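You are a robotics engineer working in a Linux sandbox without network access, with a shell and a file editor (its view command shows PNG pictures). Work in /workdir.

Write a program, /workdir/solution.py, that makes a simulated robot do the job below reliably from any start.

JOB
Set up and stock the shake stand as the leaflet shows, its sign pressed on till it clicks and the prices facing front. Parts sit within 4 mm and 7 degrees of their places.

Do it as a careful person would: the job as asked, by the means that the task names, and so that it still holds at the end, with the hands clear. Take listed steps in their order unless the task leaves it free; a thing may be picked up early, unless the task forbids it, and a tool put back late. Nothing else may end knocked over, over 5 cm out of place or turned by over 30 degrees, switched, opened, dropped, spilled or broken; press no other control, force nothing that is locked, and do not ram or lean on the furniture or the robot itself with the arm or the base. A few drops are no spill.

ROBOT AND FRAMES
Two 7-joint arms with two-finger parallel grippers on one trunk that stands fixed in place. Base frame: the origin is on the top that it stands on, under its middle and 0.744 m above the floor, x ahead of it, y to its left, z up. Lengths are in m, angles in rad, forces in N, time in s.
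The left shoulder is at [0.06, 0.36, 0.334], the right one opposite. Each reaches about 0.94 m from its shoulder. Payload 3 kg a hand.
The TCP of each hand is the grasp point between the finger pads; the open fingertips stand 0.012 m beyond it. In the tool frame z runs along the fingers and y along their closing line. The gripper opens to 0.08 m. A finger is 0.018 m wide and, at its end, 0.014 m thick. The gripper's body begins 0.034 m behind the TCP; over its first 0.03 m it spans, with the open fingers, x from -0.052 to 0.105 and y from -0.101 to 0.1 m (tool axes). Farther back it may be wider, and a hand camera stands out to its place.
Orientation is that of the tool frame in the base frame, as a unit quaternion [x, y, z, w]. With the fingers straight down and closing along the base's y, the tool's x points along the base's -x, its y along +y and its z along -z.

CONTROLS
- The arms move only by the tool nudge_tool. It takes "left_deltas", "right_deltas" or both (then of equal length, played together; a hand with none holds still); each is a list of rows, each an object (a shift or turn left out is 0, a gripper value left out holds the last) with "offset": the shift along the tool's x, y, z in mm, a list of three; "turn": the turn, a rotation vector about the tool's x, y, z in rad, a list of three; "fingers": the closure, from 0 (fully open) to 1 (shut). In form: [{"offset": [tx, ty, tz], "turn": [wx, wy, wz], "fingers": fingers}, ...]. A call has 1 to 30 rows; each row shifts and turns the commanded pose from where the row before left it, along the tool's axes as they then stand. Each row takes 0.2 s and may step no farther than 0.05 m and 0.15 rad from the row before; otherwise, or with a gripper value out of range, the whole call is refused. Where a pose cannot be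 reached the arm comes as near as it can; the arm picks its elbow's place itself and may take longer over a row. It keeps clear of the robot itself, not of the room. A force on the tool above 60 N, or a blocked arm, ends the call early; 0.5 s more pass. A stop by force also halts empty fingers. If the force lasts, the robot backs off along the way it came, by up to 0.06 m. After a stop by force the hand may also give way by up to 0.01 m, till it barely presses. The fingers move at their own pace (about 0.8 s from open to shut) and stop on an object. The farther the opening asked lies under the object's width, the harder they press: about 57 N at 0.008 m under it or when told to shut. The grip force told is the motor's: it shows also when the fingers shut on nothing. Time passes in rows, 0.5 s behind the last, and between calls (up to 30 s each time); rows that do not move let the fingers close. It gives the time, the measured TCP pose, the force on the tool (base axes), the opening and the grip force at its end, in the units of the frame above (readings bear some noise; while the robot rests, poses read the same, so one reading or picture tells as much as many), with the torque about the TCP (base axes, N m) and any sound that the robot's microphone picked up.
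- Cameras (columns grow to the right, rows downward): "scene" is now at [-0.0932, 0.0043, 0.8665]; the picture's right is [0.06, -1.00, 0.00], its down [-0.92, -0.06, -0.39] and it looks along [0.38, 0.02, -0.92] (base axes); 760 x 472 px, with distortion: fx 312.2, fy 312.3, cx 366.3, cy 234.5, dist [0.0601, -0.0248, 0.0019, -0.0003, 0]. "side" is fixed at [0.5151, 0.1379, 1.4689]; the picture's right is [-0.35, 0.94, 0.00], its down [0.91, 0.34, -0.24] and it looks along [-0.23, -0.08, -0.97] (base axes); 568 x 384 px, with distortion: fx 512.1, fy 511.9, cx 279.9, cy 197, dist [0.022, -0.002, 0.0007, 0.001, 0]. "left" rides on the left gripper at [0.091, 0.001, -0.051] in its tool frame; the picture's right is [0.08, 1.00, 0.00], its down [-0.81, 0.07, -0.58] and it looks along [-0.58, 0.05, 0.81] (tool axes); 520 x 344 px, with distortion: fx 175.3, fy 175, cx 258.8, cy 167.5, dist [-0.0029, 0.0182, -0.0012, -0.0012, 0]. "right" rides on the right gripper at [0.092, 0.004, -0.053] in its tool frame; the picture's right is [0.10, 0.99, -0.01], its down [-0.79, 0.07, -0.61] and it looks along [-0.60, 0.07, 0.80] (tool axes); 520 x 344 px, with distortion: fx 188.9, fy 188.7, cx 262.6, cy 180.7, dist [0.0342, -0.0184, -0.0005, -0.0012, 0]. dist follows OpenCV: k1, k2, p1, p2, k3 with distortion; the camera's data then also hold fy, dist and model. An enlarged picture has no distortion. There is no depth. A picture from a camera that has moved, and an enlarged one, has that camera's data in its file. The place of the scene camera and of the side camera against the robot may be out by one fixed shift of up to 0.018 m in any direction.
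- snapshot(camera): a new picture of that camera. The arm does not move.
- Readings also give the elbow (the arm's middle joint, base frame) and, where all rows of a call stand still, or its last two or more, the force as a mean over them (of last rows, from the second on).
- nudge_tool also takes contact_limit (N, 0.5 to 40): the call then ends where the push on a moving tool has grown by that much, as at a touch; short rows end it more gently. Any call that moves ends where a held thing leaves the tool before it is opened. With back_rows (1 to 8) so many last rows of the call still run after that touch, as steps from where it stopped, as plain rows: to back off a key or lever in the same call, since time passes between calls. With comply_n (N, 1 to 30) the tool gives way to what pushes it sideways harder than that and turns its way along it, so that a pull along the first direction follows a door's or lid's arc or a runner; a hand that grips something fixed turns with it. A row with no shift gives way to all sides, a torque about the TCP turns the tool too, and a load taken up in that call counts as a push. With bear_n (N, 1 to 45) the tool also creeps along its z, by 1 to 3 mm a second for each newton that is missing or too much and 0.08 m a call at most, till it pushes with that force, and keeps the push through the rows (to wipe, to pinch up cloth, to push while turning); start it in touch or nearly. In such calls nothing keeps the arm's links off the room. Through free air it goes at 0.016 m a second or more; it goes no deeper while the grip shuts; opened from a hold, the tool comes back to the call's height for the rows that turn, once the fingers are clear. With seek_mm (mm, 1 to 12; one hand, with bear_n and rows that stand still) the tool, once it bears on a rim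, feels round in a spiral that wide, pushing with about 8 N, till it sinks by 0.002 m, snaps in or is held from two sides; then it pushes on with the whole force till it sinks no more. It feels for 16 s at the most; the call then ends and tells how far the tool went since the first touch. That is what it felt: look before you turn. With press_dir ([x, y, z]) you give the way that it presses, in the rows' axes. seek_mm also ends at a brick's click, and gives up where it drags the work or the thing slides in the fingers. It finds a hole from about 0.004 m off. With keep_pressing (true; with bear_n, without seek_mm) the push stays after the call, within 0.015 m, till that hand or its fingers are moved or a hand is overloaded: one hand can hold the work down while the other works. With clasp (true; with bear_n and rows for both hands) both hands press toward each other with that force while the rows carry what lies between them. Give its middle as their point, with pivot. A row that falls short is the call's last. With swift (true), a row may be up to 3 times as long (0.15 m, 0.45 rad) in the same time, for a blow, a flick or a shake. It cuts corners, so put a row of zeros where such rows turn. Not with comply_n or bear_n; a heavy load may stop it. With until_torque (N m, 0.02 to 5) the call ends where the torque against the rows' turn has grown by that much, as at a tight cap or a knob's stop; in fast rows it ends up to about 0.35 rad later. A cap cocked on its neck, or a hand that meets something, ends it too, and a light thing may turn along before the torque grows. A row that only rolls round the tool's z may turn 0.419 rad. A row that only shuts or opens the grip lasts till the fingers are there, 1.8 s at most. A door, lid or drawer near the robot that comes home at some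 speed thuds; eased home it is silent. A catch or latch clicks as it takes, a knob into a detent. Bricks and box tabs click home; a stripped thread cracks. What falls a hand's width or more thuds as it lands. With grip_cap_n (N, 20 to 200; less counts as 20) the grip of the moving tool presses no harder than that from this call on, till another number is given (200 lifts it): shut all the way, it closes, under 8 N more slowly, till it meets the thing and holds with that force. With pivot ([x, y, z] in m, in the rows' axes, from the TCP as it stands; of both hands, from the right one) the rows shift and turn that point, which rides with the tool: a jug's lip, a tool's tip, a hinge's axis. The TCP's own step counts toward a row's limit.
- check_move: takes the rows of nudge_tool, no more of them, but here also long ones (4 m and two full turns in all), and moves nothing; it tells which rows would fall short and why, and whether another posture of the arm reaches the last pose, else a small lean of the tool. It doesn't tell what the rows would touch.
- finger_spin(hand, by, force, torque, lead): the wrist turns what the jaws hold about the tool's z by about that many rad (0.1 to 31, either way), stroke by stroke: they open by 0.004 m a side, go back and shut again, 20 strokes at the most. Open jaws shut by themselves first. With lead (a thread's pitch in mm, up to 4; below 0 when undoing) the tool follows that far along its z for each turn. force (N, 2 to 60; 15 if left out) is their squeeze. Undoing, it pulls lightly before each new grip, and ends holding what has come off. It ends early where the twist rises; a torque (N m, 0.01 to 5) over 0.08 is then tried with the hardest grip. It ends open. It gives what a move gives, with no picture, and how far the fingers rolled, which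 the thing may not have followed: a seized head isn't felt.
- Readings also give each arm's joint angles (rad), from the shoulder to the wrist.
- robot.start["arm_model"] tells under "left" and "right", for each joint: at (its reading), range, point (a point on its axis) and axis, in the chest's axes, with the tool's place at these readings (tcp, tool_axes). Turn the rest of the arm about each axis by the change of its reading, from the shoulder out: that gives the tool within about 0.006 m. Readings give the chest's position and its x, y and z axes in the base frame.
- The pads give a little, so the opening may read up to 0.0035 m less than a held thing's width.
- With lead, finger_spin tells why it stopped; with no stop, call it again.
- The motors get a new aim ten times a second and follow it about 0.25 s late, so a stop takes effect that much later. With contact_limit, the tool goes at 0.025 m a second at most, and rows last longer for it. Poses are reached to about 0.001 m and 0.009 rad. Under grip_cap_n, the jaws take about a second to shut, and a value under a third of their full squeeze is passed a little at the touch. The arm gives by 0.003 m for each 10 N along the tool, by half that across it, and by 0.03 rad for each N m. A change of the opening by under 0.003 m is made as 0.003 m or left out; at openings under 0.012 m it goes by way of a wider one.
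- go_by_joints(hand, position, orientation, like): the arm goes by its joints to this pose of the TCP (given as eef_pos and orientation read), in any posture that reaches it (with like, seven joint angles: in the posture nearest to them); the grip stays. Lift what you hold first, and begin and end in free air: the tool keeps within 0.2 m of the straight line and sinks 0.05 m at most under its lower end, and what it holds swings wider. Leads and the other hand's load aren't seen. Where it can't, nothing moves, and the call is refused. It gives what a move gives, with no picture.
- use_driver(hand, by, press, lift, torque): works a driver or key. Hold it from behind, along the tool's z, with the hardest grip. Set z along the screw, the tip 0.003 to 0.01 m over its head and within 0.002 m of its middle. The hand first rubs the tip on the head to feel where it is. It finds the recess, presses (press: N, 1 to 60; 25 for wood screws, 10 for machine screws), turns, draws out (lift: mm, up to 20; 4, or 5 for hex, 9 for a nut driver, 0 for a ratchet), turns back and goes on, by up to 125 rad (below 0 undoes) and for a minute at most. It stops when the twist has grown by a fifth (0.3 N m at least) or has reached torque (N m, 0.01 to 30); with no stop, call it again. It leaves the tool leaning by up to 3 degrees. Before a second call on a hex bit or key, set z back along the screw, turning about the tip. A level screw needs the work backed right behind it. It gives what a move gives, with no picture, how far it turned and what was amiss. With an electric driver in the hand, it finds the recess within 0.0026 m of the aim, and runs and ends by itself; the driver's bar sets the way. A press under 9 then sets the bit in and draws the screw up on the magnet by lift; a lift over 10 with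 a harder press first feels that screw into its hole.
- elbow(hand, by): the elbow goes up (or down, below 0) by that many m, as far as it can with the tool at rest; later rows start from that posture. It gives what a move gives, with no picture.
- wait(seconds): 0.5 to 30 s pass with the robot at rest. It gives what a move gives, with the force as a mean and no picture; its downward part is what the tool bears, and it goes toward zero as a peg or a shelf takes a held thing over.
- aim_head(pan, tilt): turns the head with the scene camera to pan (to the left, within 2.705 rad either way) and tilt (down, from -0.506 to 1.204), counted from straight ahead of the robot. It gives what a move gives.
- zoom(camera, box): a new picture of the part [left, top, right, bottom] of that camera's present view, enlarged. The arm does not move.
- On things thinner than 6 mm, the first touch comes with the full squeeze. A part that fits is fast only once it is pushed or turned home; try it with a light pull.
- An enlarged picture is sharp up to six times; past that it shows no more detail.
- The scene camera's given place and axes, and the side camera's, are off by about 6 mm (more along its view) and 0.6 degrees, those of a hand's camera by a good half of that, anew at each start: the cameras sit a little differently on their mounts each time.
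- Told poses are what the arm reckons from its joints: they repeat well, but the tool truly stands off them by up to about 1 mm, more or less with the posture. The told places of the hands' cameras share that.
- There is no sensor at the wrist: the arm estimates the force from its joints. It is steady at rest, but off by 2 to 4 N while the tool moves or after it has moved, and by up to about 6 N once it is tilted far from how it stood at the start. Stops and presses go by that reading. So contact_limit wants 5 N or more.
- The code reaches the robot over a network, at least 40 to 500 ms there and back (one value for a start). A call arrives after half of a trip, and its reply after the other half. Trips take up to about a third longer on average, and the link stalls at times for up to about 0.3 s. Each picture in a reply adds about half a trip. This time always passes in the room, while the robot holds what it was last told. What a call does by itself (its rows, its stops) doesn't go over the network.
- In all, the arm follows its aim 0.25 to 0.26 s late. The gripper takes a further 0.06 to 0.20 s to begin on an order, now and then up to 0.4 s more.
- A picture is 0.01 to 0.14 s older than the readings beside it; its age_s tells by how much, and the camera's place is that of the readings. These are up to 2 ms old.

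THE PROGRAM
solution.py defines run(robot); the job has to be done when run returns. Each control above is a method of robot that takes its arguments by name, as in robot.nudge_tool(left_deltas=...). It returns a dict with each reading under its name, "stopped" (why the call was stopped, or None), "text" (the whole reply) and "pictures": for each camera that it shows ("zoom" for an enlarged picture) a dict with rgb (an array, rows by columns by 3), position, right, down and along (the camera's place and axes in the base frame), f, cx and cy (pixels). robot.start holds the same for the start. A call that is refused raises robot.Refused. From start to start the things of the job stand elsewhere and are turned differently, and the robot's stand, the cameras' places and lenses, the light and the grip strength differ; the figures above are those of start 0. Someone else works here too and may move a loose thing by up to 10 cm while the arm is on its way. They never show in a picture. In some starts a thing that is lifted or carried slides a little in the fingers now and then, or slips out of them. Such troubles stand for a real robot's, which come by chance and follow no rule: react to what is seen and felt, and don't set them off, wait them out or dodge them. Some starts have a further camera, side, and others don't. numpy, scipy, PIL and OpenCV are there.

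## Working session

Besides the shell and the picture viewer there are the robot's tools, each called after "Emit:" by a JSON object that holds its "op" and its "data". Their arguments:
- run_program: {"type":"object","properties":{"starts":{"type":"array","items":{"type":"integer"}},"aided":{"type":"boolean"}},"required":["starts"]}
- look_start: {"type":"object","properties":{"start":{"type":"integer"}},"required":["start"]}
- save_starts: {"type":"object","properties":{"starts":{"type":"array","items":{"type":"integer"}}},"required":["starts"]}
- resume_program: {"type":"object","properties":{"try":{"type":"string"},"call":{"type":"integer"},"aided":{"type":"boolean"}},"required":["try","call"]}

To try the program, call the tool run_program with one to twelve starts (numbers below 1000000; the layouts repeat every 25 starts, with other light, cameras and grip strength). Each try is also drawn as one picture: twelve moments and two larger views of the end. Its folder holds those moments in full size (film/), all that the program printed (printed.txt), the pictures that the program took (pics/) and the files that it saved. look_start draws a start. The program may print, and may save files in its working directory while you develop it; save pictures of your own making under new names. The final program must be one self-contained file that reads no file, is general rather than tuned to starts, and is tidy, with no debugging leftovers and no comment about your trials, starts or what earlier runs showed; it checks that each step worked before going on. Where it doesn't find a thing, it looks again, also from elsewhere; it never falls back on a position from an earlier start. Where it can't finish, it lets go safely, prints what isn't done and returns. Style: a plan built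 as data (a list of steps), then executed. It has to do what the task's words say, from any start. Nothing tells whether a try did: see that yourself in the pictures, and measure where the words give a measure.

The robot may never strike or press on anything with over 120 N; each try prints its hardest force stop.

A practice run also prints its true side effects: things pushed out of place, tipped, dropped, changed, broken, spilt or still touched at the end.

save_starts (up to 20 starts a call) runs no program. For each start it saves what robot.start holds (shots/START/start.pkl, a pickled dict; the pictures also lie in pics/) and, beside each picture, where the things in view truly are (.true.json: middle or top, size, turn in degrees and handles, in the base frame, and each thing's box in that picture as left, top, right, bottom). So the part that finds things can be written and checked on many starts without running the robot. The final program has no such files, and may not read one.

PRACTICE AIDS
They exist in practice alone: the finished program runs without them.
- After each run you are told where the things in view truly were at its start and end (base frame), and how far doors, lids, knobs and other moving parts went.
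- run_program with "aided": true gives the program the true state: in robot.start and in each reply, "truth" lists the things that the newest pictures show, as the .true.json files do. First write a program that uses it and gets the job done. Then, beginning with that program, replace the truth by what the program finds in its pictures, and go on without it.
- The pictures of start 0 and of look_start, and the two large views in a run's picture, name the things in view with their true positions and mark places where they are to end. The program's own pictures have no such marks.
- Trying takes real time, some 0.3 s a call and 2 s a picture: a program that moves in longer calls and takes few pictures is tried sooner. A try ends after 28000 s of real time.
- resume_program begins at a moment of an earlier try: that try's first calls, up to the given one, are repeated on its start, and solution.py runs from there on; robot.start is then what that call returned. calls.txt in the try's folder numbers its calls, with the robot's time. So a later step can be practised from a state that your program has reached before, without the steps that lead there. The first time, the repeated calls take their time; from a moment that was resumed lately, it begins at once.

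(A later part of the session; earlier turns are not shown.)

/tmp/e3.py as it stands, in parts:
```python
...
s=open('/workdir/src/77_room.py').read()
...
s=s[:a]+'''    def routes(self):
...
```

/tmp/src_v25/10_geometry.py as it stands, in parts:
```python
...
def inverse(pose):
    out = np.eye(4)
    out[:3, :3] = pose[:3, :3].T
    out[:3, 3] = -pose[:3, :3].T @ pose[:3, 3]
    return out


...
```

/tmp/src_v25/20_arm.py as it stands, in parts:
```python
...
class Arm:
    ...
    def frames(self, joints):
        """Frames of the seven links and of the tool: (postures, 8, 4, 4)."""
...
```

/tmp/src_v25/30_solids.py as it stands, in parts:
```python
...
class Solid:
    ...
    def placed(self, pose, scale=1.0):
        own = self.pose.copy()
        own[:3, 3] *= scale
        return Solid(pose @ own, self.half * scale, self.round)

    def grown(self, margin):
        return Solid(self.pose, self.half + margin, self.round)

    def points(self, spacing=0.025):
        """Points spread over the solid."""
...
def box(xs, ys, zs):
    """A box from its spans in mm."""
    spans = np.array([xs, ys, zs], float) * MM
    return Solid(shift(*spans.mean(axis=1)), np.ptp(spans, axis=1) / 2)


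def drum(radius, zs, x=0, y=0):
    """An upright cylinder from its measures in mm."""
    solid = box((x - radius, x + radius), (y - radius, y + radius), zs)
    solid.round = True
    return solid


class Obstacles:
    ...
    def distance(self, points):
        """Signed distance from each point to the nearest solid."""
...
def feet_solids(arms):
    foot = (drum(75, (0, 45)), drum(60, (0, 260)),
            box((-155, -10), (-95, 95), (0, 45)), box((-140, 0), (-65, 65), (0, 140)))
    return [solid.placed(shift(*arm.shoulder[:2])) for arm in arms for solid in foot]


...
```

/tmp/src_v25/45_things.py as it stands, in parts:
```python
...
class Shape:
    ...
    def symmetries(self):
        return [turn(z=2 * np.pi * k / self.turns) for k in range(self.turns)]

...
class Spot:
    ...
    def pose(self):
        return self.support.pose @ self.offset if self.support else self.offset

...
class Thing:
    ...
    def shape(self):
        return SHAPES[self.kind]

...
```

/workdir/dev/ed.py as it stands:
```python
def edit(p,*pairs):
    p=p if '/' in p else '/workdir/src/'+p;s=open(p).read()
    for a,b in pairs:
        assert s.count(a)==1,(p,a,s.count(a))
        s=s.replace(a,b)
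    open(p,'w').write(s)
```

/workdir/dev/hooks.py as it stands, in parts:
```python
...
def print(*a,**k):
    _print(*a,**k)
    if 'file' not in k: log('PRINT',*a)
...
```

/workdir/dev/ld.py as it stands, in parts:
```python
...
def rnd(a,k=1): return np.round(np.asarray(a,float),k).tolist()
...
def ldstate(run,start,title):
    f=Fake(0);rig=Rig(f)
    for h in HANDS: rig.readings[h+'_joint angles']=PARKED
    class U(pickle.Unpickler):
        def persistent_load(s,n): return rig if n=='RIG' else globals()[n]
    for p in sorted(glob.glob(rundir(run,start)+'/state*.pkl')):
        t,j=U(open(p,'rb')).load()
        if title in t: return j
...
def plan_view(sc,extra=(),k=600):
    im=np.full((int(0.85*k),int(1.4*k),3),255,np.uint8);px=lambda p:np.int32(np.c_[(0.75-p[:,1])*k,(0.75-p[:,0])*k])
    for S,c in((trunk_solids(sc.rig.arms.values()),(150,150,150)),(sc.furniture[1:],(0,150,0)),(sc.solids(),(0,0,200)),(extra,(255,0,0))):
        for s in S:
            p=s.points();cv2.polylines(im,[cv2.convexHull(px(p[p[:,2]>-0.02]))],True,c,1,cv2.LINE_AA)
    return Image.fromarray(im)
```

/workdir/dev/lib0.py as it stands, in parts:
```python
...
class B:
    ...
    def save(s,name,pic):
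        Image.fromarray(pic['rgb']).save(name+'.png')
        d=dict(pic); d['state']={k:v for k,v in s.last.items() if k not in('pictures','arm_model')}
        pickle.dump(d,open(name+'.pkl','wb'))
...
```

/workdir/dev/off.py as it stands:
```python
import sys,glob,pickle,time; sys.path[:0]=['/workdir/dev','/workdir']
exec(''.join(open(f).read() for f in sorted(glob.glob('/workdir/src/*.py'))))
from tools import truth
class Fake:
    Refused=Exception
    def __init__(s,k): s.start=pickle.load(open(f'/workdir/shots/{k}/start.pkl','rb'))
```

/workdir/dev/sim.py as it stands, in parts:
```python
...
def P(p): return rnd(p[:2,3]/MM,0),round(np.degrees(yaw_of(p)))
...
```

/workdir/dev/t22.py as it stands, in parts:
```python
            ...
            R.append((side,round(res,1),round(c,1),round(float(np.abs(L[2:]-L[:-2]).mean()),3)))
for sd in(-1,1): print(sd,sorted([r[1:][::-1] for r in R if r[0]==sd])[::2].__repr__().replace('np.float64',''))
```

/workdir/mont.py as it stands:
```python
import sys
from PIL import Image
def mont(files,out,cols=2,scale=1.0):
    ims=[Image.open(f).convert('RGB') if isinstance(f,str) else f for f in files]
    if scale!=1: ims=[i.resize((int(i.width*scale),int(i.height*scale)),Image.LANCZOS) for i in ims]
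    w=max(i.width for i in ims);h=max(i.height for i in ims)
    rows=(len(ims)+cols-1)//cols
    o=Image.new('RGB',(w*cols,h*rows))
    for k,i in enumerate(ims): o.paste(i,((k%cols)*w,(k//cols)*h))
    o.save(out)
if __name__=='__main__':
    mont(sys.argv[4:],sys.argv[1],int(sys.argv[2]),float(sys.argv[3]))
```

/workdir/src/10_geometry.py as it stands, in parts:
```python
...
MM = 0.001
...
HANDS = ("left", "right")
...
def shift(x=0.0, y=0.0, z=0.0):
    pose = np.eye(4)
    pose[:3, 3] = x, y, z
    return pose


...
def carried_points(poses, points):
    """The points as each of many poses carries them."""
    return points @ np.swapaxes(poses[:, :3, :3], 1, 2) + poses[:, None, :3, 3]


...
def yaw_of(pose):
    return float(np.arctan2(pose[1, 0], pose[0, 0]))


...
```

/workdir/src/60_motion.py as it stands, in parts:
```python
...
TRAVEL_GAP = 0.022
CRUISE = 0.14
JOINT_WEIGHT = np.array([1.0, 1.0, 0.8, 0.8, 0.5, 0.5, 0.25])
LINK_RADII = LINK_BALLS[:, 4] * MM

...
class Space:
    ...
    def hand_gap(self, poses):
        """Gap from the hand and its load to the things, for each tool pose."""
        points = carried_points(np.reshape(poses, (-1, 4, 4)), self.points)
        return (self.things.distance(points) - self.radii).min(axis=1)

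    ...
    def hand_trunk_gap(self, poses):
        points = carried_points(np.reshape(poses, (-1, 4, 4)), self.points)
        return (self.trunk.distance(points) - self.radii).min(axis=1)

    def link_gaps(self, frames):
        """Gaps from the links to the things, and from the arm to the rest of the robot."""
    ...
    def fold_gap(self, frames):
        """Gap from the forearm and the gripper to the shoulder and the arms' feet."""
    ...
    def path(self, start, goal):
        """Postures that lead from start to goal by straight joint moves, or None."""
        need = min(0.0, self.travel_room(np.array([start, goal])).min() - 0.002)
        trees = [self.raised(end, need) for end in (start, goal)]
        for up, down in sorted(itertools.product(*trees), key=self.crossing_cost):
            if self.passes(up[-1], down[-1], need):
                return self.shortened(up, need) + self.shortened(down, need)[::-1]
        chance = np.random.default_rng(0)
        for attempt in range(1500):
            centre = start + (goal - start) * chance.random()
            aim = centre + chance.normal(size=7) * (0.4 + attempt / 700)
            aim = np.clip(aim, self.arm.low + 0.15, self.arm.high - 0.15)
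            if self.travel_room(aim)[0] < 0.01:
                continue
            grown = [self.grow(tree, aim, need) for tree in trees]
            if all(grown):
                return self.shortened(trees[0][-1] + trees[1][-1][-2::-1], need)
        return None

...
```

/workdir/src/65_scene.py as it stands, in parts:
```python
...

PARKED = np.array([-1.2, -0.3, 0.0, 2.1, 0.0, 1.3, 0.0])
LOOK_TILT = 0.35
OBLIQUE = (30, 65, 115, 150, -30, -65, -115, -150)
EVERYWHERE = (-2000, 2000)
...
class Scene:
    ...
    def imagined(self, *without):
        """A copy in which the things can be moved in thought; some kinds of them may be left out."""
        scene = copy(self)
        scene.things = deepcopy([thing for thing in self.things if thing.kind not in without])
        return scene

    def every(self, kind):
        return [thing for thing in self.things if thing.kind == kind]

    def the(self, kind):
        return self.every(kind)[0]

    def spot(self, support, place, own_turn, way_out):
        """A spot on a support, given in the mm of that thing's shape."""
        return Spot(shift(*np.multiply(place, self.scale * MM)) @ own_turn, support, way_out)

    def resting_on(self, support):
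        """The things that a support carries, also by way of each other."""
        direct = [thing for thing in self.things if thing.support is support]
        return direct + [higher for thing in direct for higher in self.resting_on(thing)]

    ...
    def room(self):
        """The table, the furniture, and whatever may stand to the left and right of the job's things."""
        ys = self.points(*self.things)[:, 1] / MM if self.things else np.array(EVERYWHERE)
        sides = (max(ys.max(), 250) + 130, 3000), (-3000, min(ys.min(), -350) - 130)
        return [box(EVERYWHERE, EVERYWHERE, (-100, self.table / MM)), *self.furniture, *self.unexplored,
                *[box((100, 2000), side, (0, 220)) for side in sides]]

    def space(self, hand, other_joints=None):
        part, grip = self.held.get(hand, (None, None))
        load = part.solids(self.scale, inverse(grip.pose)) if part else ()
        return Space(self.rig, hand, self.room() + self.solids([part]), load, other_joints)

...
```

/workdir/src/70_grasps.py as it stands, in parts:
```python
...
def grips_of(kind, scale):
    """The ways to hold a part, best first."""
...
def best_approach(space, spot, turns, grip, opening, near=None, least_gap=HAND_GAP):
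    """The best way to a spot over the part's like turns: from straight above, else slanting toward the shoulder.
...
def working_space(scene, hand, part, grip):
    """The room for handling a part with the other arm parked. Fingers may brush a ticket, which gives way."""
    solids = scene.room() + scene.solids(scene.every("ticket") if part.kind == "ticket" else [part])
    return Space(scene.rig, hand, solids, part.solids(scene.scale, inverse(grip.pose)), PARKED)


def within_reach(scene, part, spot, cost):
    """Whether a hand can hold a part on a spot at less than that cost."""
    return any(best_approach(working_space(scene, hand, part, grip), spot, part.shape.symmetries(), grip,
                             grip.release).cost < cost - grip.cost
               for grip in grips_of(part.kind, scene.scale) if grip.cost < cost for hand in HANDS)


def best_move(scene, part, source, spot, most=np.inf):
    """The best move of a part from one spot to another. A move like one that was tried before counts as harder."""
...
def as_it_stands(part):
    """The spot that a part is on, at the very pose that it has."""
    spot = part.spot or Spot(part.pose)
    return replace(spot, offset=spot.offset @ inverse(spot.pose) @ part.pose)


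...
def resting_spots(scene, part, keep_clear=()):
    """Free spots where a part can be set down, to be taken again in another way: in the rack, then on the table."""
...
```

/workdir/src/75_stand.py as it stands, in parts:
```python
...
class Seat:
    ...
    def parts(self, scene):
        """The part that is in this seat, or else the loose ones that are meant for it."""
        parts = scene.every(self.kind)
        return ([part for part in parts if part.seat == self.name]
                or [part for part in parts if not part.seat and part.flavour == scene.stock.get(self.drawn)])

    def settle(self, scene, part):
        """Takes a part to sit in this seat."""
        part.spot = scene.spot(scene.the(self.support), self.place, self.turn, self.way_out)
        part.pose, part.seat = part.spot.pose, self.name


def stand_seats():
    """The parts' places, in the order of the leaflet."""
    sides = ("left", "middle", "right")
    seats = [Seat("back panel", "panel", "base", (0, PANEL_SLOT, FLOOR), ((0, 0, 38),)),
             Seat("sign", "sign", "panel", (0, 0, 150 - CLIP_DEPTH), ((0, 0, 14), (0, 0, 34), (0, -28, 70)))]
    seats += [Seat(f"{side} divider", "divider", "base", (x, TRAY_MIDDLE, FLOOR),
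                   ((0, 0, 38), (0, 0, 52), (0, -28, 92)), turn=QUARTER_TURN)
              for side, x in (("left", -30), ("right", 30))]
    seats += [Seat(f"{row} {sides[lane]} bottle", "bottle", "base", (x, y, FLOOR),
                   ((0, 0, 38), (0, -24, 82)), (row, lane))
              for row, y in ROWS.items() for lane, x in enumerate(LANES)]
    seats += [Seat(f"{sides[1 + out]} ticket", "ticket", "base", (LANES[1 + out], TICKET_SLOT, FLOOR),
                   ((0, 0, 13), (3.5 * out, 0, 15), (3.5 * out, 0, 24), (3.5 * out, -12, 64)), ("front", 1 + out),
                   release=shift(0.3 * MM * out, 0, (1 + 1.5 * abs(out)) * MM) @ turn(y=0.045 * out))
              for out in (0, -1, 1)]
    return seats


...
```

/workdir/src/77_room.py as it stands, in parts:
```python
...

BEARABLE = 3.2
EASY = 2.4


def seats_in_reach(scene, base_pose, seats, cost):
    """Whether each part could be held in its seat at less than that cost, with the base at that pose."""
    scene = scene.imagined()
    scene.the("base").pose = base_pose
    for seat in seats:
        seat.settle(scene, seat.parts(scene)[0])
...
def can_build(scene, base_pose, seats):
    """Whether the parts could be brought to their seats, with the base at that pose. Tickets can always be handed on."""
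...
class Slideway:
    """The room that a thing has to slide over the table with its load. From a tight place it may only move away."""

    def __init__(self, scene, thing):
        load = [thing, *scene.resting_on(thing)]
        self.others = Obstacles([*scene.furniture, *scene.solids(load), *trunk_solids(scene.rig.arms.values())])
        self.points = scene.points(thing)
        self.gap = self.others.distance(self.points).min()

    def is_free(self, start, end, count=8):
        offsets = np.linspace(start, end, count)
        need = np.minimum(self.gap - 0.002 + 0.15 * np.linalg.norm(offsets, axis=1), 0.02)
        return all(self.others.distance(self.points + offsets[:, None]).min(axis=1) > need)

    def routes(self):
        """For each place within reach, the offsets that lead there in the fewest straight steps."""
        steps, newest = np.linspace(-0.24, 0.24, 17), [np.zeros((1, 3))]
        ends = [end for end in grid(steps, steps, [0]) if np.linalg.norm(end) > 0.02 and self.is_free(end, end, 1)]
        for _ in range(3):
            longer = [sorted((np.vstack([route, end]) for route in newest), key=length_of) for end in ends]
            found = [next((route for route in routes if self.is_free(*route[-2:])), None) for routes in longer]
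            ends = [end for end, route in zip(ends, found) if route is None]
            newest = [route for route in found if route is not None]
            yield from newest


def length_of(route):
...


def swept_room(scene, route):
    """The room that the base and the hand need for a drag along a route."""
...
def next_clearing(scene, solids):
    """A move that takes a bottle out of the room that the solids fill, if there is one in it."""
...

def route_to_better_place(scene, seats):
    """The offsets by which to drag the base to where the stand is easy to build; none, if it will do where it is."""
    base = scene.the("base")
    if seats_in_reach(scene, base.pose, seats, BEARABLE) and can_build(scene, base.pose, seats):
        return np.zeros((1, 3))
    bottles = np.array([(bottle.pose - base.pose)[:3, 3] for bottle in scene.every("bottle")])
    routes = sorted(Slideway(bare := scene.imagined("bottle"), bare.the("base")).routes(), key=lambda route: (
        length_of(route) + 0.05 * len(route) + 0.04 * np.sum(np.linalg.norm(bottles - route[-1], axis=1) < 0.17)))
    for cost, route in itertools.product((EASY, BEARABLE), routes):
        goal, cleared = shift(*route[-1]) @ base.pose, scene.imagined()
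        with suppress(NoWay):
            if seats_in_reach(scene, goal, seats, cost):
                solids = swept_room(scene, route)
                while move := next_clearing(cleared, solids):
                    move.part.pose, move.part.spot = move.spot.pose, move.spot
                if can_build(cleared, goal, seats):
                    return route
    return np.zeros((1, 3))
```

```bash
cd /workdir && sed -n '/^def trunk_solids/,$p' src/20_arm.py src/30_solids.py | head -40; grep -n "LINK_BALLS =" -A8 src/20_arm.py; grep -n "HAND_SOLIDS =" -A12 src/30_solids.py; cat > /tmp/a.py <<'E'
exec(open('/workdir/dev/ld.py').read())
j=ldstate(34,62,'read the leaflet');sc=j.scene;arm=sc.rig.arms['left']
sp=sc.space('left',PARKED)
for q in ([1.745, -0.682, 0.098, 1.681, -0.738, 0.658, -1.391],[1.773, -0.716, 0.204, 1.703, -0.7, 0.538, -1.318],[1.831, -0.684, 0.572, 1.883, -0.813, -0.018, -1.43]):
    F=arm.frames(np.array(q));print(rnd(F[0,:,:3,3],3)[2:],rnd(F[0,7,:3,2],2));print(sp.link_gaps(F),sp.hand_gap(F[:,7]),sp.hand_trunk_gap(F[:,7]),sp.fold_gap(F))
    pts=carried_points(F[:,7],sp.points)[0];d=sp.trunk.distance(pts)-sp.radii;k=d.argmin();print('  closest',rnd(pts[k],3),sp.radii[k],rnd(sp.points[k],3))
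E
OMP_NUM_THREADS=1 python /tmp/a.py; ls runs/034_start62 runs/034_start62/pics | head -20 | tr '\n' ' '
```

```text
def trunk_solids(arms):
    """The head's pole and the feet of the arms."""
    lean = shift(z=0.1) @ turn(y=-0.23)
    return [drum(60, (0, 60)), box((-130, 62), (-25, 25), (50, 112)), drum(25, (0, 850)).placed(lean),
            *feet_solids(arms)]
17:LINK_BALLS = np.array([
18-    (1, 0, -72, 0, 57), (1, 0, -30, 0, 60), (1, 0, -25, -70, 60),
19-    (2, 0, 0, 30, 60), (2, 0, 0, 72, 57), (2, 0, -70, 30, 60), (2, 0, -120, 0, 60),
20-    (2, 0, -170, 0, 60), (3, 0, 0, -100, 60), (3, 20, 20, -55, 55), (3, 82, 60, 0, 55),
21-    (3, 82, 20, 0, 55), (4, 0, 0, 20, 55), (4, 0, 0, 60, 55), (4, -60, 50, 20, 55),
22-    (4, -82, 95, 0, 58), (5, 0, 0, -255, 57), (5, 0, 0, -220, 57), (5, 0, 45, -180, 48),
23-    (5, 0, 75, -140, 33), (5, 0, 85, -105, 32), (5, 0, 88, -70, 34), (5, 0, 85, -40, 42),
24-    (5, 0, 80, 0, 52), (5, 0, 45, 0, 50), (6, 0, 0, 5, 50), (6, 45, 10, 0, 48),
25-    (6, 88, 35, 0, 50), (6, 88, -10, 0, 47), (7, 0, 0, 62, 47), (7, 38, 38, 80, 25),
102:HAND_SOLIDS = [box((-20, 20), (-102, 102), (-106, -34)), box((-52, -28), (-16, 16), (-81, -45))]
103-CAMERA_SOLIDS = [box((74, 110), (-18, 18), (-84, -48)), box((20, 80), (-7, 7), (-98, -66))]
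104-
105-
106-def finger_balls(opening):
107-    finger = np.array(ball_grid([-7, 0, 7], [2, 12], [10, 3, -4], 2)
108-                      + ball_grid([-5, 5], [17], [-14], 5) + ball_grid([-4, 4], [19], [-27], 7), float) * MM
109-    finger[:, 1] += opening / 2
110-    return np.concatenate([finger, finger * [1, -1, 1, 1]])
111-
112-
113-def finger_solids(opening):
114-    gap = opening / 2 / MM
[[0.095, 0.556, 0.579], [0.076, 0.495, 0.631], [-0.01, 0.229, 0.907], [-0.01, 0.229, 0.907], [-0.064, 0.224, 0.976], [-0.029, 0.021, 0.991]] [0.17, -0.98, 0.07]
(array([0.22214347]), array([0.15012603])) [0.65962799] [0.10444504] [0.18963268]
  closest [-0.084, 0.06, 0.976] 0.005 [-0.048, 0.012, -0.049]
[[0.102, 0.563, 0.572], [0.073, 0.507, 0.625], [-0.058, 0.259, 0.901], [-0.058, 0.259, 0.901], [-0.115, 0.273, 0.966], [-0.123, 0.07, 1.004]] [-0.04, -0.98, 0.18]
(array([0.21718586]), array([0.15962487])) [0.73535891] [0.07885985] [0.18857745]
  closest [-0.103, 0.062, 0.964] 0.012 [0.0, -0.045, 0.0]
[[0.112, 0.553, 0.579], [0.055, 0.512, 0.623], [-0.222, 0.297, 0.8], [-0.222, 0.297, 0.8], [-0.269, 0.363, 0.832], [-0.417, 0.231, 0.889]] [-0.72, -0.64, 0.27]
(array([0.22144839]), array([0.17857101])) [0.72763113] [0.21166135] [0.17857101]
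  closest [-0.337, 0.182, 0.843] 0.005 [0.014, -0.096, -0.039]
runs/034_start62: calls.txt film film.png log.txt p001.pkl p002.pkl p003.pkl p004.pkl p005.pkl p006.pkl p007.pkl p008.pkl p009.pkl p010.pkl p011.pkl p012.pkl p013.pkl p014.pkl p015.pkl 
```

```bash
cd /workdir && python - <<'E'
exec(open('/workdir/dev/ed.py').read())
edit('30_solids.py',('''    """The head's pole and the feet of the arms."""''','''    """The head, its pole and the feet of the arms."""'''),
('''            *feet_solids(arms)]''','''            drum(170, (740, 1400)).placed(shift(-0.14)), *feet_solids(arms)]'''))
edit('60_motion.py',('''            aim = centre + chance.normal(size=7) * (0.4 + attempt / 700)
''','''            centre[1:6] += (PARKED - centre)[1:6] * chance.random()
            aim = centre + chance.normal(size=7) * (0.15 + attempt / 700)
'''),('''CRUISE = 0.14
''','''CRUISE = 0.14
PARKED = np.array([-1.2, -0.3, 0.0, 2.1, 0.0, 1.3, 0.0])
'''))
edit('65_scene.py',('''PARKED = np.array([-1.2, -0.3, 0.0, 2.1, 0.0, 1.3, 0.0])
''',''),('''        """The table, the furniture, and whatever may stand to the left and right of the job's things."""''','''        """The table, the furniture, and whatever may stand behind the robot or beside the job's things."""'''),
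('''                *[box((100, 2000), side, (0, 220)) for side in sides]]''','''                box((-2000, -370), EVERYWHERE, EVERYWHERE), *[box((100, 2000), side, (0, 220)) for side in sides]]'''))
E
grep -A6 -m1 "DRAG" runs/034_start54/log.txt | cut -c1-220;  grep -A6 -m1 "DRAG" runs/034_start57/log.txt | cut -c1-220; grep -h -A3 "DRAG" runs/034_start{18,22,59,62}/log.txt | grep "grasp\|!" | cut -c1-200
```

```text
[92|198|696] drag DRAG left base ([184.0, 40.0, -7.0], -91) ([304.0, 40.0, -7.0], -91) [-0.0, 69.0, 34.0] 0.1
[97|204|700]   measure base [24] True 0.93/0.90 moved [-0.2, 0.2, 0.0] [0.0, 0.0, -0.1] 
[100|210|704] grasp -> 0.0212 0.0213 62.9
[102|216|709]    ! nudge_tool stopped in row 4 (left hand): touch None
[109|227|718] fit_support -> 25 0.91 ([246.0, 39.0, -7.0], -91) 1.016
[109|227|719] fit_support -> 25 0.77 ([252.0, 39.0, -7.0], 89) 1.017
[109|227|720] fit_support -> 25 0.77 ([252.0, 39.0, -7.0], 89) 1.017
[132|308|779] drag DRAG left base ([289.0, 181.0, -4.0], -88) ([409.0, 211.0, -4.0], -88) [-0.0, 72.0, 36.0] 0.9
[140|322|788]   measure base [28] True 0.93/0.90 moved [-0.3, 0.2, 0.0] [0.0, 0.0, -0.3] 
[143|330|792] grasp -> 0.0224 0.0222 23.7
[145|335|797]    ! nudge_tool stopped in row 4 (left hand): touch None
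[152|347|807] fit_support -> 29 0.95 ([336.0, 192.0, -4.0], -88) 1.056
[152|347|807] fit_support -> 29 0.73 ([344.0, 193.0, -4.0], 92) 1.059
[152|347|808] fit_support -> 29 0.74 ([344.0, 193.0, -4.0], 92) 1.059
[104|244|643] grasp -> 0.0054 0.0050 43.8
[102|242|701] grasp -> 0.0053 0.0050 39.8
[107|272|604] grasp -> 0.0203 0.0204 66.3
[196|427|797] grasp -> 0.0057 0.0055 63.9
[213|462|828] grasp -> 0.0222 0.0223 63.9
```

```bash
cd /workdir && cat dev/sim.py; cat > /tmp/a.py <<'E'
exec(open('/workdir/dev/ld.py').read())
j=ldstate(34,20,'middle ticket');sc=j.scene
plan_view(sc).save('/tmp/m.png')
seat=[s for s in stand_seats() if s.name=='middle ticket'][0];part=seat.parts(sc)[0];spot=seat.spot(sc)
def row(spot,op):
    out=[]
    for g in grips_of('ticket',sc.scale):
        for h in HANDS:
            a=best_approach(working_space(sc,h,part,g),spot,part.shape.symmetries(),g,getattr(g,op))
            if a: out.append((h[0],round(np.degrees(np.arcsin(g.pose[1,2]))),int(np.sign(g.pose[0,1])),round(g.pose[2,3]/MM),round(a.cost+g.cost,1)))
    return sorted(out)
print('seat',row(spot,'release'))
print('src',P(part.pose),row(as_it_stands(part),'opening'))
for r in resting_spots(sc,part):
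    a=best_move(sc,part,r,spot);b=best_move(sc,part,as_it_stands(part),r);print(P(r.pose),round(a.cost,1),round(b.cost,1))
E
OMP_NUM_THREADS=1 python /tmp/a.py | sed 's/np.float64//g' | cut -c1-900
```

```text
exec(open('/workdir/dev/ld.py').read());exec(open('/workdir/dev/layouts.py').read().split('def things_of')[0])
def job_of(l,k=0):
    f=Fake(k);f.snapshot=lambda camera:f.start
    job=Job(f);sc=job.scene;sc.scale=s=l['s'];sc.table=l['z'];sc.unexplored=[]
    for h in HANDS: job.rig.readings[h+'_joint angles']=PARKED
    L=l['leaflet'];ls=L['size'][0]/0.42;LP=shift(*L['centre'][:2],l['z'])@turn(z=np.radians(L['yaw']))
    sc.furniture=[WALL.placed(shift(*LP[:3,3])@shift(0.118)@turn(z=[-.055,0,.03,-.045,.02,0,-.03,.075,.1,0,.075,.08][k%25] if k%25<12 else 0)),SHAPES['leaflet'].solids[0].placed(LP,ls).grown(5*MM)]
    rack=Thing('rack',l['rack']);sc.things=[Thing('base',l['base']),rack]
    for kind,x,y,a in RACK_SLOTS:
        sp=sc.spot(rack,(x,y,RACK_FLOOR),turn(z=np.radians(a)),OUT_OF_RACK);sc.things.append(Thing(kind,sp.pose,sp))
    rng=np.random.default_rng(k)
    for t,fl,fv in zip(sc.every('ticket'),l['flips'],rng.permutation(3)):
        t.flavour=fv
        if not fl: t.spot=replace(t.spot,offset=t.spot.offset@HALF_TURN);t.pose=t.spot.pose
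    B=(list(l['bottles'])+[shift(0.3,-0.55-0.08*i,l['z']) for i in range(6)])[:6]
    sc.things+=[Thing('bottle',p,Spot(p),flavour=i%3) for i,p in enumerate(B)]
    sc.stock={(r,i):i for r in ROWS for i in range(3)}
    return job
def dry(job,kinds=None):
    sc=job.scene;out=[]
    for seat in stand_seats():
        spot=seat.spot(sc);parts=seat.parts(sc)
        txt=''
        try:
            while kinds is None or seat.kind in kinds:
                m=next_move(sc,parts,spot);parts=[m.part];txt+='%s%.1f'%(m.hand[0].upper(),m.cost)
                m.part.pose,m.part.spot=m.spot.pose,m.spot
                if m.spot is spot: break
        except NoWay: txt+='XXX'
        seat.settle(sc,parts[0])
        if txt: out.append(seat.kind[0]+':'+txt)
    return out
def P(p): return rnd(p[:2,3]/MM,0),round(np.degrees(yaw_of(p)))
def job_at(k):
    if k<12: return job_of(layout(k),k)
    run=max(int(os.path.basename(d)[:3]) for d in glob.glob('/workdir/runs/*_start%d'%k) if k>17 or '030_' in d)
    return ldstate(run,k,'see that the hands') or ldstate(run,k,'stand the back')
import os
seat []
src ([217.0, 131.0], 83) [('l', -50, -1, 33, (5.3)), ('l', -45, -1, 33, (4.5)), ('l', -45, -1, 40, (5.2)), ('l', -45, 1, 40, (5.6)), ('l', -40, -1, 34, (3.3)), ('l', -40, -1, 41, (3.2)), ('l', -40, 1, 34, (3.4)), ('l', -40, 1, 41, (3.3)), ('l', -35, -1, 34, (1.9)), ('l', -35, -1, 41, (2.6)), ('l', -35, 1, 34, (1.9)), ('l', -35, 1, 41, (2.6)), ('l', -30, -1, 35, (1.7)), ('l', -30, -1, 42, (2.3)), ('l', -30, 1, 35, (1.6)), ('l', -30, 1, 42, (2.3)), ('l', -25, -1, 35, (1.7)), ('l', -25, -1, 42, (2.5)), ('l', -25, 1, 35, (1.7)), ('l', -25, 1, 42, (2.5)), ('l', -20, -1, 35, (1.3)), ('l', -20, -1, 42, (2.0)), ('l', -20, 1, 35, (1.3)), ('l', -20, 1, 42, (2.0)), ('l', -15, -1, 35, (1.1)), ('l', -15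, -1, 42, (1.8)), ('l', -15, 1, 35, (0.7)), ('l', -15, 1, 42, (1.4)), ('l', -10, -1, 35, (0.6)), ('l', -10, -1, 42, (1.3)), ('l', -10, 1, 35, (0.5)), ('l', -10, 1, 42, (1.2)), ('l', -5, -1, 35, (0.5)),
([291.0, 263.0], -96) inf 0.5
([291.0, 263.0], 84) inf 0.4
([284.0, 198.0], -96) inf 0.4
([284.0, 198.0], 84) inf 0.3
([277.0, 133.0], -96) inf 0.4
([277.0, 133.0], 84) inf 0.2
([220.0, -60.0], 0) inf 0.6
([220.0, -60.0], 90) inf 0.6
([220.0, -60.0], 180) inf 0.6
([220.0, -60.0], -90) inf 0.7
([340.0, -80.0], 0) inf 0.3
([340.0, -80.0], 90) inf 0.3
([340.0, -80.0], 180) inf 0.7
([340.0, -80.0], -90) inf 0.4
([480.0, 280.0], 0) inf 1.0
([480.0, 280.0], 90) inf 1.0
([480.0, 280.0], 180) inf 1.0
([480.0, 280.0], -90) inf 1.0
([220.0, -180.0], 0) inf 0.9
([220.0, -180.0], 90) inf 1.1
([220.0, -180.0], 180) inf 1.0
([220.0, -180.0], -90) inf 1.0
([360.0, -200.0], 0) inf 0.6
([360.0, -200.0], 90) inf 0.6
([360.0, -200.0], 180) inf 0.6
([360.0, -200.0], -90) inf 0.6
([300.0, -320.0], 0) inf 1.1
([300.0, -320.0], 90) inf 1.1
([300.0, -320.0], 180) inf 1.0
([300.0, -320.0], -90) inf 1.0
([420.0, -320.0], 0) inf 0.4
([420.0, -320.0], 90) inf 0.4
([420.0, -320.0], 180) inf 0.4
([420.0, -320.0], -90) inf 0.4
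```

```bash
cd /workdir && cat > /tmp/a.py <<'E'
exec(open('/workdir/dev/ld.py').read())
seats=stand_seats();seat=[s for s in seats if s.name=='middle ticket'][0]
def row(sc):
    out=[];part=seat.parts(sc)[0];spot=seat.spot(sc)
    for g in grips_of('ticket',sc.scale):
        for h in HANDS:
            a=best_approach(working_space(sc,h,part,g),spot,part.shape.symmetries(),g,g.release)
            if a: out.append((h[0],round(np.degrees(np.arcsin(g.pose[1,2]))),int(np.sign(g.pose[0,1])),round(g.pose[2,3]/MM),float(round(a.cost+g.cost,1))))
    return sorted(out)
sc=ldstate(34,20,'can get at the base').scene
print(sc.furniture[0].pose[:3,3],yaw_of(sc.furniture[0].pose),sc.scale)
for s in seats[:10]: s.settle(sc,s.parts(sc)[0])
print(row(sc))
for t in('back left bottle','middle ticket'):
  sc=ldstate(34,20,t).scene
  for s in seats[:10]:
    if not s.parts(sc)[0].seat: s.settle(sc,s.parts(sc)[0])
  print(row(sc))
B=inverse(sc.the('base').pose)
for t in sc.things:
    if t.seat: print(t.seat,rnd(((B@t.pose)-(B@t.spot.ideal))[:3,3]/MM),end='; ')
for d in (0.01,0.03,0.06):
    s2=sc.imagined();s2.furniture=[sc.furniture[0].placed(shift(d)),sc.furniture[1]];print('\n',d,row(s2))
E
OMP_NUM_THREADS=1 python /tmp/a.py | cut -c1-700
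```

```text
Traceback (most recent call last):
  File "/tmp/a.py", line 10, in <module>
    sc=ldstate(34,20,'can get at the base').scene
       ^^^^^^^^^^^^^^^^^^^^^^^^^^^^^^^^^^^^^^^^^^
AttributeError: 'NoneType' object has no attribute 'scene'
```

```bash
cd /workdir && sed -i "s/'can get at the base'/'stand the back'/" /tmp/a.py; OMP_NUM_THREADS=1 python /tmp/a.py | cut -c1-700
```

```text
[ 1.7049569  -0.40860777 -0.00624685] -0.04999999999999993 0.9881496063735845
[]
[]
[]
back panel [-0.2, -0.4, -0.1]; sign [-0.2, -0.1, -0.1]; right divider [-0.8, -0.8, -0.0]; left divider [0.2, -0.6, -0.1]; back right bottle [-0.6, -1.0, 0.2]; front right bottle [-2.8, 0.4, 0.5]; back left bottle [-0.1, -1.6, 0.2]; back middle bottle [0.6, -0.9, 0.3]; front middle bottle [0.5, -1.6, 0.3]; front left bottle [-0.3, -1.5, 0.2]; 
 0.01 []

 0.03 []

 0.06 [('l', 25, -1, 42, 2.0), ('r', 25, -1, 42, 2.6)]
```

```bash
cd /workdir && grep "route_to" runs/034_start20/log.txt; grep -B1 "route_to" runs/034_start20/log.txt | head -1 | cut -c1-60; cat > /tmp/a.py <<'E'
exec(open('/workdir/dev/ld.py').read())
seats=stand_seats()
scene=sc=ldstate(34,20,'stand the back').scene;base=sc.the('base')
plan_view(sc,[sc.furniture[0]]).save('/tmp/m.png')
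bottles = np.array([(bottle.pose - base.pose)[:3, 3] for bottle in scene.every("bottle")])
routes = sorted(Slideway(bare := scene.imagined("bottle"), bare.the("base")).routes(), key=lambda route: (
    length_of(route) + 0.05 * len(route) + 0.04 * np.sum(np.linalg.norm(bottles - route[-1], axis=1) < 0.17)))
print(len(routes))
def worst(goal,cost):
    s=scene.imagined();s.the('base').pose=goal
    for seat in seats: seat.settle(s, seat.parts(s)[0])
    for seat in reversed(seats):
        (part,) = seat.parts(s)
        if not within_reach(s, part, seat.spot(s), cost): return seat.name
        s.things.remove(part)
for r in routes:
    if r[-1,0]>-0.05: continue
    goal=shift(*r[-1])@base.pose;w=worst(goal,BEARABLE);msg=''
    if not w:
        try:
            solids=swept_room(scene,r);cleared=scene.imagined()
            while move := next_clearing(cleared, solids): move.part.pose, move.part.spot = move.spot.pose, move.spot
            msg=can_build(cleared,goal,seats)
        except NoWay as e: msg=e
    print(rnd(r[1:,:2]/MM,0),w,msg,flush=True)
E
OMP_NUM_THREADS=1 timeout 200 python /tmp/a.py | head -30
```

```text
[78|162|721] route_to_better_place -> ([527.0, 75.0, -9.0], 96)  []
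[78|162|226] carry_out ===== see that the hands can get at t
50
[[-60.0, 30.0]] left ticket 
[[-60.0, 0.0]] left ticket 
[[-60.0, -30.0]] left ticket 
[[-60.0, -60.0]] left ticket 
```

View /tmp/m.png

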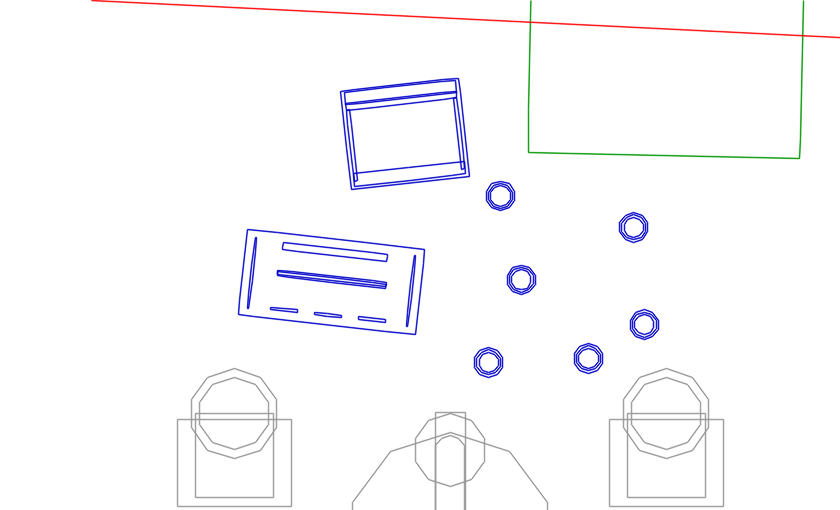

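```bash
cd /workdir && cat > /tmp/a.py <<'E'
exec(open('/workdir/dev/ld.py').read())
seats=stand_seats()
scene=sc=ldstate(34,20,'stand the back').scene;base=sc.the('base')
for off in ((-.06,0),(-.06,.03),(-.06,-.06),(-.07,-.03),(-.075,0),(-.09,0)):
    s=scene.imagined();s.the('base').pose=shift(*off)@base.pose;res=[]
    for seat in seats: seat.settle(s, seat.parts(s)[0])
    for seat in list(reversed(seats))[:3]:
        (part,) = seat.parts(s);out=[]
        for g in grips_of('ticket',sc.scale):
          for h in HANDS:
            a=best_approach(working_space(s,h,part,g),seat.spot(s),part.shape.symmetries(),g,g.release)
            if a: out.append((float(round(a.cost+g.cost,1)),h[0],round(np.degrees(np.arcsin(g.pose[1,2]))),int(np.sign(g.pose[0,1])),round(g.pose[2,3]/MM)))
        s.things.remove(part);res.append((seat.name[:5],sorted(out)[:2]))
    print(off,res)
E
OMP_NUM_THREADS=1 timeout 500 python /tmp/a.py | head -30
```

```text
(-0.06, 0) [('right', [(1.0, 'l', 25, -1, 35), (1.3, 'r', 25, -1, 35)]), ('left ', []), ('middl', [(1.9, 'l', 25, -1, 42), (1.9, 'r', 25, -1, 42)])]
(-0.06, 0.03) [('right', [(1.0, 'l', 25, -1, 35), (1.4, 'l', 25, -1, 42)]), ('left ', []), ('middl', [(1.8, 'l', 25, -1, 42), (1.8, 'r', 25, -1, 42)])]
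(-0.06, -0.06) [('right', [(1.0, 'l', 25, -1, 35), (1.1, 'r', 25, -1, 35)]), ('left ', []), ('middl', [(2.1, 'l', 25, -1, 42), (2.1, 'r', 25, -1, 42)])]
(-0.07, -0.03) [('right', [(1.0, 'l', 25, -1, 35), (1.0, 'r', 25, -1, 35)]), ('left ', [(1.7, 'l', 25, -1, 35), (1.7, 'r', 25, -1, 35)]), ('middl', [(1.5, 'l', 25, -1, 42), (1.5, 'r', 25, -1, 42)])]
(-0.075, 0) [('right', [(1.0, 'l', 25, -1, 35), (1.0, 'r', 25, -1, 35)]), ('left ', [(1.3, 'l', 25, -1, 35), (1.3, 'r', 25, -1, 35)]), ('middl', [(1.4, 'l', 25, -1, 42), (1.4, 'r', 25, -1, 42)])]
(-0.09, 0) [('right', [(1.0, 'l', 25, -1, 35), (1.0, 'l', 30, -1, 35)]), ('left ', [(1.0, 'l', 25, -1, 35), (1.0, 'r', 25, -1, 35)]), ('middl', [(1.0, 'l', 30, -1, 35), (1.1, 'r', 30, -1, 35)])]
```

```bash
cd /workdir && python - <<'E'
exec(open('/workdir/dev/ed.py').read())
edit('75_stand.py',('(3.5 * out, -12, 64)','(3.5 * out, -5, 64)'))
edit('77_room.py',('''BEARABLE = 3.2
EASY = 2.4


def seats_in_reach(scene, base_pose, seats, cost):
    """Whether each part could be held in its seat at less than that cost, with the base at that pose."""
    scene = scene.imagined()
    scene.the("base").pose = base_pose
''','''# What is asked of a place for the base: the highest cost of a move, and the room to spare at the furniture.
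EASY = 2.4, 0.015
BEARABLE = 3.2, 0.004


def seats_in_reach(scene, base_pose, seats, cost, spare):
    """Whether each part could be held in its seat at less than that cost, with the base at that pose."""
    scene = scene.imagined()
    scene.the("base").pose, scene.furniture = base_pose, [solid.grown(spare) for solid in scene.furniture]
'''),('''0.15 * np.linalg.norm(offsets, axis=1), 0.02)''','''0.15 * np.linalg.norm(offsets, axis=1), self.step * 2 / 3)'''),
('''    def __init__(self, scene, thing):
        load = [thing, *scene.resting_on(thing)]
''','''    def __init__(self, scene, thing, step=0.03):
        load, self.step = [thing, *scene.resting_on(thing)], step
'''),('''steps, newest = np.linspace(-0.24, 0.24, 17), [np.zeros((1, 3))]''','''steps, newest = self.step * np.arange(-8, 9), [np.zeros((1, 3))]'''),
('''if np.linalg.norm(end) > 0.02 and self.is_free(end, end, 1)]''','''if end.any() and self.is_free(end, end, 1)]'''),
('''    if seats_in_reach(scene, base.pose, seats, BEARABLE) and can_build(scene, base.pose, seats):
        return np.zeros((1, 3))
    bottles = np.array([(bottle.pose - base.pose)[:3, 3] for bottle in scene.every("bottle")])
    routes = sorted(Slideway(bare := scene.imagined("bottle"), bare.the("base")).routes(), key=lambda route: (
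        length_of(route) + 0.05 * len(route) + 0.04 * np.sum(np.linalg.norm(bottles - route[-1], axis=1) < 0.17)))
    for cost, route in itertools.product((EASY, BEARABLE), routes):
        goal, cleared = shift(*route[-1]) @ base.pose, scene.imagined()
        with suppress(NoWay):
            if seats_in_reach(scene, goal, seats, cost):
                solids = swept_room(scene, route)
                while move := next_clearing(cleared, solids):
                    move.part.pose, move.part.spot = move.spot.pose, move.spot
                if can_build(cleared, goal, seats):
                    return route
    return np.zeros((1, 3))
''','''    if seats_in_reach(scene, base.pose, seats, *BEARABLE) and can_build(scene, base.pose, seats):
        return np.zeros((1, 3))
    bare = scene.imagined("bottle")
    bottles = np.array([(bottle.pose - base.pose)[:3, 3] for bottle in scene.every("bottle")])

    def effort(route):
        return length_of(route) + 0.05 * len(route) + 0.04 * np.sum(np.linalg.norm(bottles - route[-1], axis=1) < 0.17)

    for step, demand in ((0.03, EASY), (0.015, EASY), (0.03, BEARABLE), (0.015, BEARABLE)):
        for route in sorted(Slideway(bare, bare.the("base"), step).routes(), key=effort):
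            with suppress(NoWay):
                if leads_to_good_place(scene, route, seats, demand):
                    return route
    return np.zeros((1, 3))
'''),('''def route_to_better_place(''','''def leads_to_good_place(scene, route, seats, demand):
    goal, cleared = shift(*route[-1]) @ scene.the("base").pose, scene.imagined()
    if not seats_in_reach(scene, goal, seats, *demand):
        return False
    solids = swept_room(scene, route)
    while move := next_clearing(cleared, solids):
        move.part.pose, move.part.spot = move.spot.pose, move.spot
    return can_build(cleared, goal, seats)


def route_to_better_place('''))
E
cat dev/t23.py; sed -i "s/if k>17 or '030_' in d/if '034_' in d or '030_' in d/" dev/sim.py
```

```text
exec(open('/workdir/dev/sim.py').read())
for k in map(int,sys.argv[1:]):
    t=time.time();job=job_at(k);sc=job.scene;im0=plan_view(sc,k=450);b=sc.the('base');p0=P(b.pose);r=route_to_better_place(sc,stand_seats());z=swept_room(sc,r);out=[]
    while m:=next_clearing(sc,z): out.append((P(m.part.pose)[0],P(m.spot.pose)[0]));m.part.pose,m.part.spot=m.spot.pose,m.spot
    for st in np.diff(r,axis=0):
        m=best_drag(sc,b,st);out.append((m.hand,rnd(m.grip.pose[:2,3]/MM,0),round(m.cost,1)));b.pose=m.spot.pose
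    print(k,p0,'->',rnd(r[1:,:2]/MM,0),out,'%.0fs'%(time.time()-t),flush=True)
    M=Image.new('RGB',(2*im0.size[0],im0.size[1]));M.paste(im0,(0,0));M.paste(plan_view(sc,z[::3],k=450),(im0.size[0],0));M.save('/tmp/room%d.png'%k)
    print('   ',*dry(job),flush=True)
```

```bash
cd /workdir && (OMP_NUM_THREADS=1 nohup python dev/t23.py 20 19 21 23 0 1 2 3 5 6 8 10 11 13 14 15 16 17 18 22 4 7 9 12 > /tmp/t23.out 2>&1 &) ; grep -h "DROPPED\|FAILED" runs/033_start{29,32}/log.txt | cut -c1-330 | head -20; for k in 19 21 59 54; do grep -B3 -m1 "slipped\|left the tool" runs/034_start$k/log.txt | cut -c1-170; done
```

```text
[210|439|803] DROPPED {'kind': 'sign', 'flavour': None, 'at': [0.261, 0.354, 0.0], 'views': [44, 45, 46], 'truth': [([0.261, 0.354, 0.04], 60.0, 0)]}
[219|458|818] FAILED divider ~~~~~~~~~~~~~~^^^
[248|509|860] DROPPED {'kind': 'divider', 'flavour': None, 'at': [0.22, 0.235, 0.0], 'views': [51, 52, 53], 'truth': [([0.298, 0.499, 0.028], 74.0, 0), ([0.182, 0.199, -0.006], -95.0, 90)]}
[272|549|895] DROPPED {'kind': 'ticket', 'flavour': 2, 'at': [0.231, 0.455, 0.0], 'views': [56, 57, 58], 'truth': [([0.206, 0.383, 0.02], 74.0, 0), ([0.184, 0.31, 0.02], 74.0, 0), ([0.246, 0.656, -0.005], 39.0, 90)]}
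[299|596|935] DROPPED {'kind': 'ticket', 'flavour': 0, 'at': [0.214, 0.38, 0.0], 'views': [61, 62, 63], 'truth': [([0.18, 0.424, 0.004], 74.0, 116), ([0.182, 0.31, 0.02], 74.0, 6), ([0.246, 0.656, -0.005], 39.0, 90)]}
[325|642|973] DROPPED {'kind': 'ticket', 'flavour': 1, 'at': [0.171, 0.292, 0.0], 'views': [66, 67, 68], 'truth': [([0.18, 0.424, 0.004], 74.0, 116), ([0.175, 0.292, 0.032], 90.0, 0), ([0.246, 0.656, -0.005], 39.0, 90)]}
[346|679|1004] DROPPED {'kind': 'bottle', 'flavour': 2, 'at': [0.444, -0.048, 0.0], 'views': [70, 71, 72], 'truth': [([0.459, 0.138, 0.056], 89.0, 0), ([0.326, -0.208, 0.056], 3.0, 0), ([0.104, -0.137, 0.056], 63.0, 0), ([0.425, -0.206, 0.056], 102.0, 0), ([0.46, 0.024, 0.018], -9.0, 90), ([0.441, 0.279, 0.056], -94.0, 0)]}
[367|718|1036] DROPPED {'kind': 'bottle', 'flavour': 0, 'at': [0.509, 0.119, 0.0], 'views': [74, 75, 76], 'truth': [([0.57, 0.071, 0.018], 34.0, 90), ([0.326, -0.208, 0.056], 3.0, 0), ([0.104, -0.137, 0.056], 63.0, 0), ([0.425, -0.206, 0.056], 102.0, 0), ([0.46, 0.024, 0.018], -9.0, 90), ([0.441, 0.279, 0.056], -94.0, 0)]}
[388|754|1068] DROPPED {'kind': 'bottle', 'flavour': 2, 'at': [0.419, 0.248, 0.0], 'views': [78, 79, 80], 'truth': [([0.57, 0.071, 0.018], 34.0, 90), ([0.326, -0.208, 0.056], 3.0, 0), ([0.104, -0.137, 0.056], 63.0, 0), ([0.425, -0.206, 0.056], 102.0, 0), ([0.46, 0.024, 0.018], -9.0, 90), ([0.389, 0.233, 0.056], -115.0, 0)]}
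[236|495|762] DROPPED {'kind': 'divider', 'flavour': None, 'at': [0.221, 0.66, 0.0], 'views': [48, 49, 50], 'truth': [([0.22, 0.663, 0.034], 98.0, 6), ([0.261, 0.377, 0.034], 98.0, 0)]}
[258|536|802] DROPPED {'kind': 'divider', 'flavour': None, 'at': [0.274, 0.376, 0.0], 'views': [53, 54, 55], 'truth': [([0.22, 0.663, 0.034], 98.0, 6), ([0.306, 0.344, 0.009], -82.0, 110)]}
[282|582|841] DROPPED {'kind': 'ticket', 'flavour': 2, 'at': [0.171, 0.584, 0.0], 'views': [58, 59, 60], 'truth': [([0.183, 0.51, 0.025], 98.0, 0), ([0.194, 0.432, 0.025], 98.0, 0), ([0.223, 0.541, 0.018], 6.0, 90)]}
[305|621|878] DROPPED {'kind': 'ticket', 'flavour': 0, 'at': [0.184, 0.516, 0.0], 'views': [63, 64, 65], 'truth': [([0.173, 0.547, 0.038], 110.0, 0), ([0.194, 0.432, 0.025], 98.0, 0), ([0.223, 0.541, 0.018], 6.0, 90)]}
[327|658|911] DROPPED {'kind': 'ticket', 'flavour': 1, 'at': [0.13, 0.457, 0.0], 'views': [68, 69, 70], 'truth': [([0.173, 0.547, 0.038], 110.0, 0), ([0.161, 0.325, -0.001], 11.0, 90), ([0.223, 0.541, 0.018], 6.0, 90)]}
[348|695|942] DROPPED {'kind': 'bottle', 'flavour': 1, 'at': [0.339, -0.056, 0.0], 'views': [72, 73, 74], 'truth': [([0.419, -0.377, 0.062], -142.0, 0), ([0.201, -0.059, 0.062], 49.0, 0), ([0.339, -0.055, 0.062], -160.0, 0), ([0.364, -0.182, 0.062], -142.0, 0), ([0.24, -0.186, 0.062], -66.0, 0), ([0.3, -0.319, 0.062], -7.0, 0)]}
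[376|750|983] DROPPED {'kind': 'bottle', 'flavour': 2, 'at': [0.343, -0.363, 0.0], 'views': [76, 77, 78], 'truth': [([0.419, -0.377, 0.062], -142.0, 0), ([0.201, -0.059, 0.062], 49.0, 0), ([0.339, -0.055, 0.062], -160.0, 0), ([0.364, -0.182, 0.062], -142.0, 0), ([0.24, -0.186, 0.062], -66.0, 0), ([0.342, -0.362, 0.062], 1.0, 0)]
[400|798|1022] DROPPED {'kind': 'bottle', 'flavour': 1, 'at': [0.487, -0.139, 0.0], 'views': [80, 81, 82], 'truth': [([0.419, -0.377, 0.062], -142.0, 0), ([0.201, -0.059, 0.062], 49.0, 0), ([0.339, -0.055, 0.062], -160.0, 0), ([0.472, -0.147, 0.062], 178.0, 0), ([0.24, -0.186, 0.062], -66.0, 0), ([0.342, -0.362, 0.062], 1.0, 0)]
[225|424|786] next_move -> left bottle 1 cost 0.89 grip 0.05 direct
[233|448|800]   measure bottle [52] True 0.98/0.97 moved [1.4, 2.4, 0.1] [0.0, 0.0, 0.0] 
[236|455|804] grasp -> 0.031 0.0321 59.0
[239|460|810]    ! go_by_joints stopped (left hand): the held thing left the tool thud
[180|416|733]   measure rack [43] True 0.94/0.93 moved [-0.9, 0.1, 0.0] [0.0, 0.0, -0.0] 
[181|416|734]   measure divider [44] True 1.00/1.00 moved [0.9, -0.2, 0.0] [-0.0, -0.0, -0.0] 
[184|424|738] grasp -> 0.0029 0.0028 29.2
[188|432|749]    ! go_by_joints stopped (left hand): the held thing left the tool thud
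[155|382|726]   measure sign [35] True 0.97/0.87 moved [-0.4, -0.1, -0.1] [0.1, 0.0, -0.1] 
[158|391|731] grasp -> 0.0034 0.0039 67.0
[161|396|738]    ODD POSTURE left [-0.106, 0.176, 0.328, 2.693, 2.513, -0.391, -0.742] [0.124, -0.058, 0.307, 2.41, 1.389, 0.466, -1.18] [0.18, 0.223, 0.148, 2.559, 2.313
[161|398|738]    ! go_by_joints stopped (left hand): the held thing left the tool None
[417|811|1527]   measure rack [90] True 0.71/0.62 moved [1.4, -1.5, 0.0] [0.0, 0.0, 0.1] 
[418|811|1527]   measure ticket [91] True 1.00/1.00 moved [0.3, 0.3, -0.1] [-0.0, -0.0, 0.4] 
[422|820|1534] grasp -> 0.0466 0.0466 62.9
[424|822|1537]    ! nudge_tool stopped in row 4 (right hand): the held thing left the tool None
```

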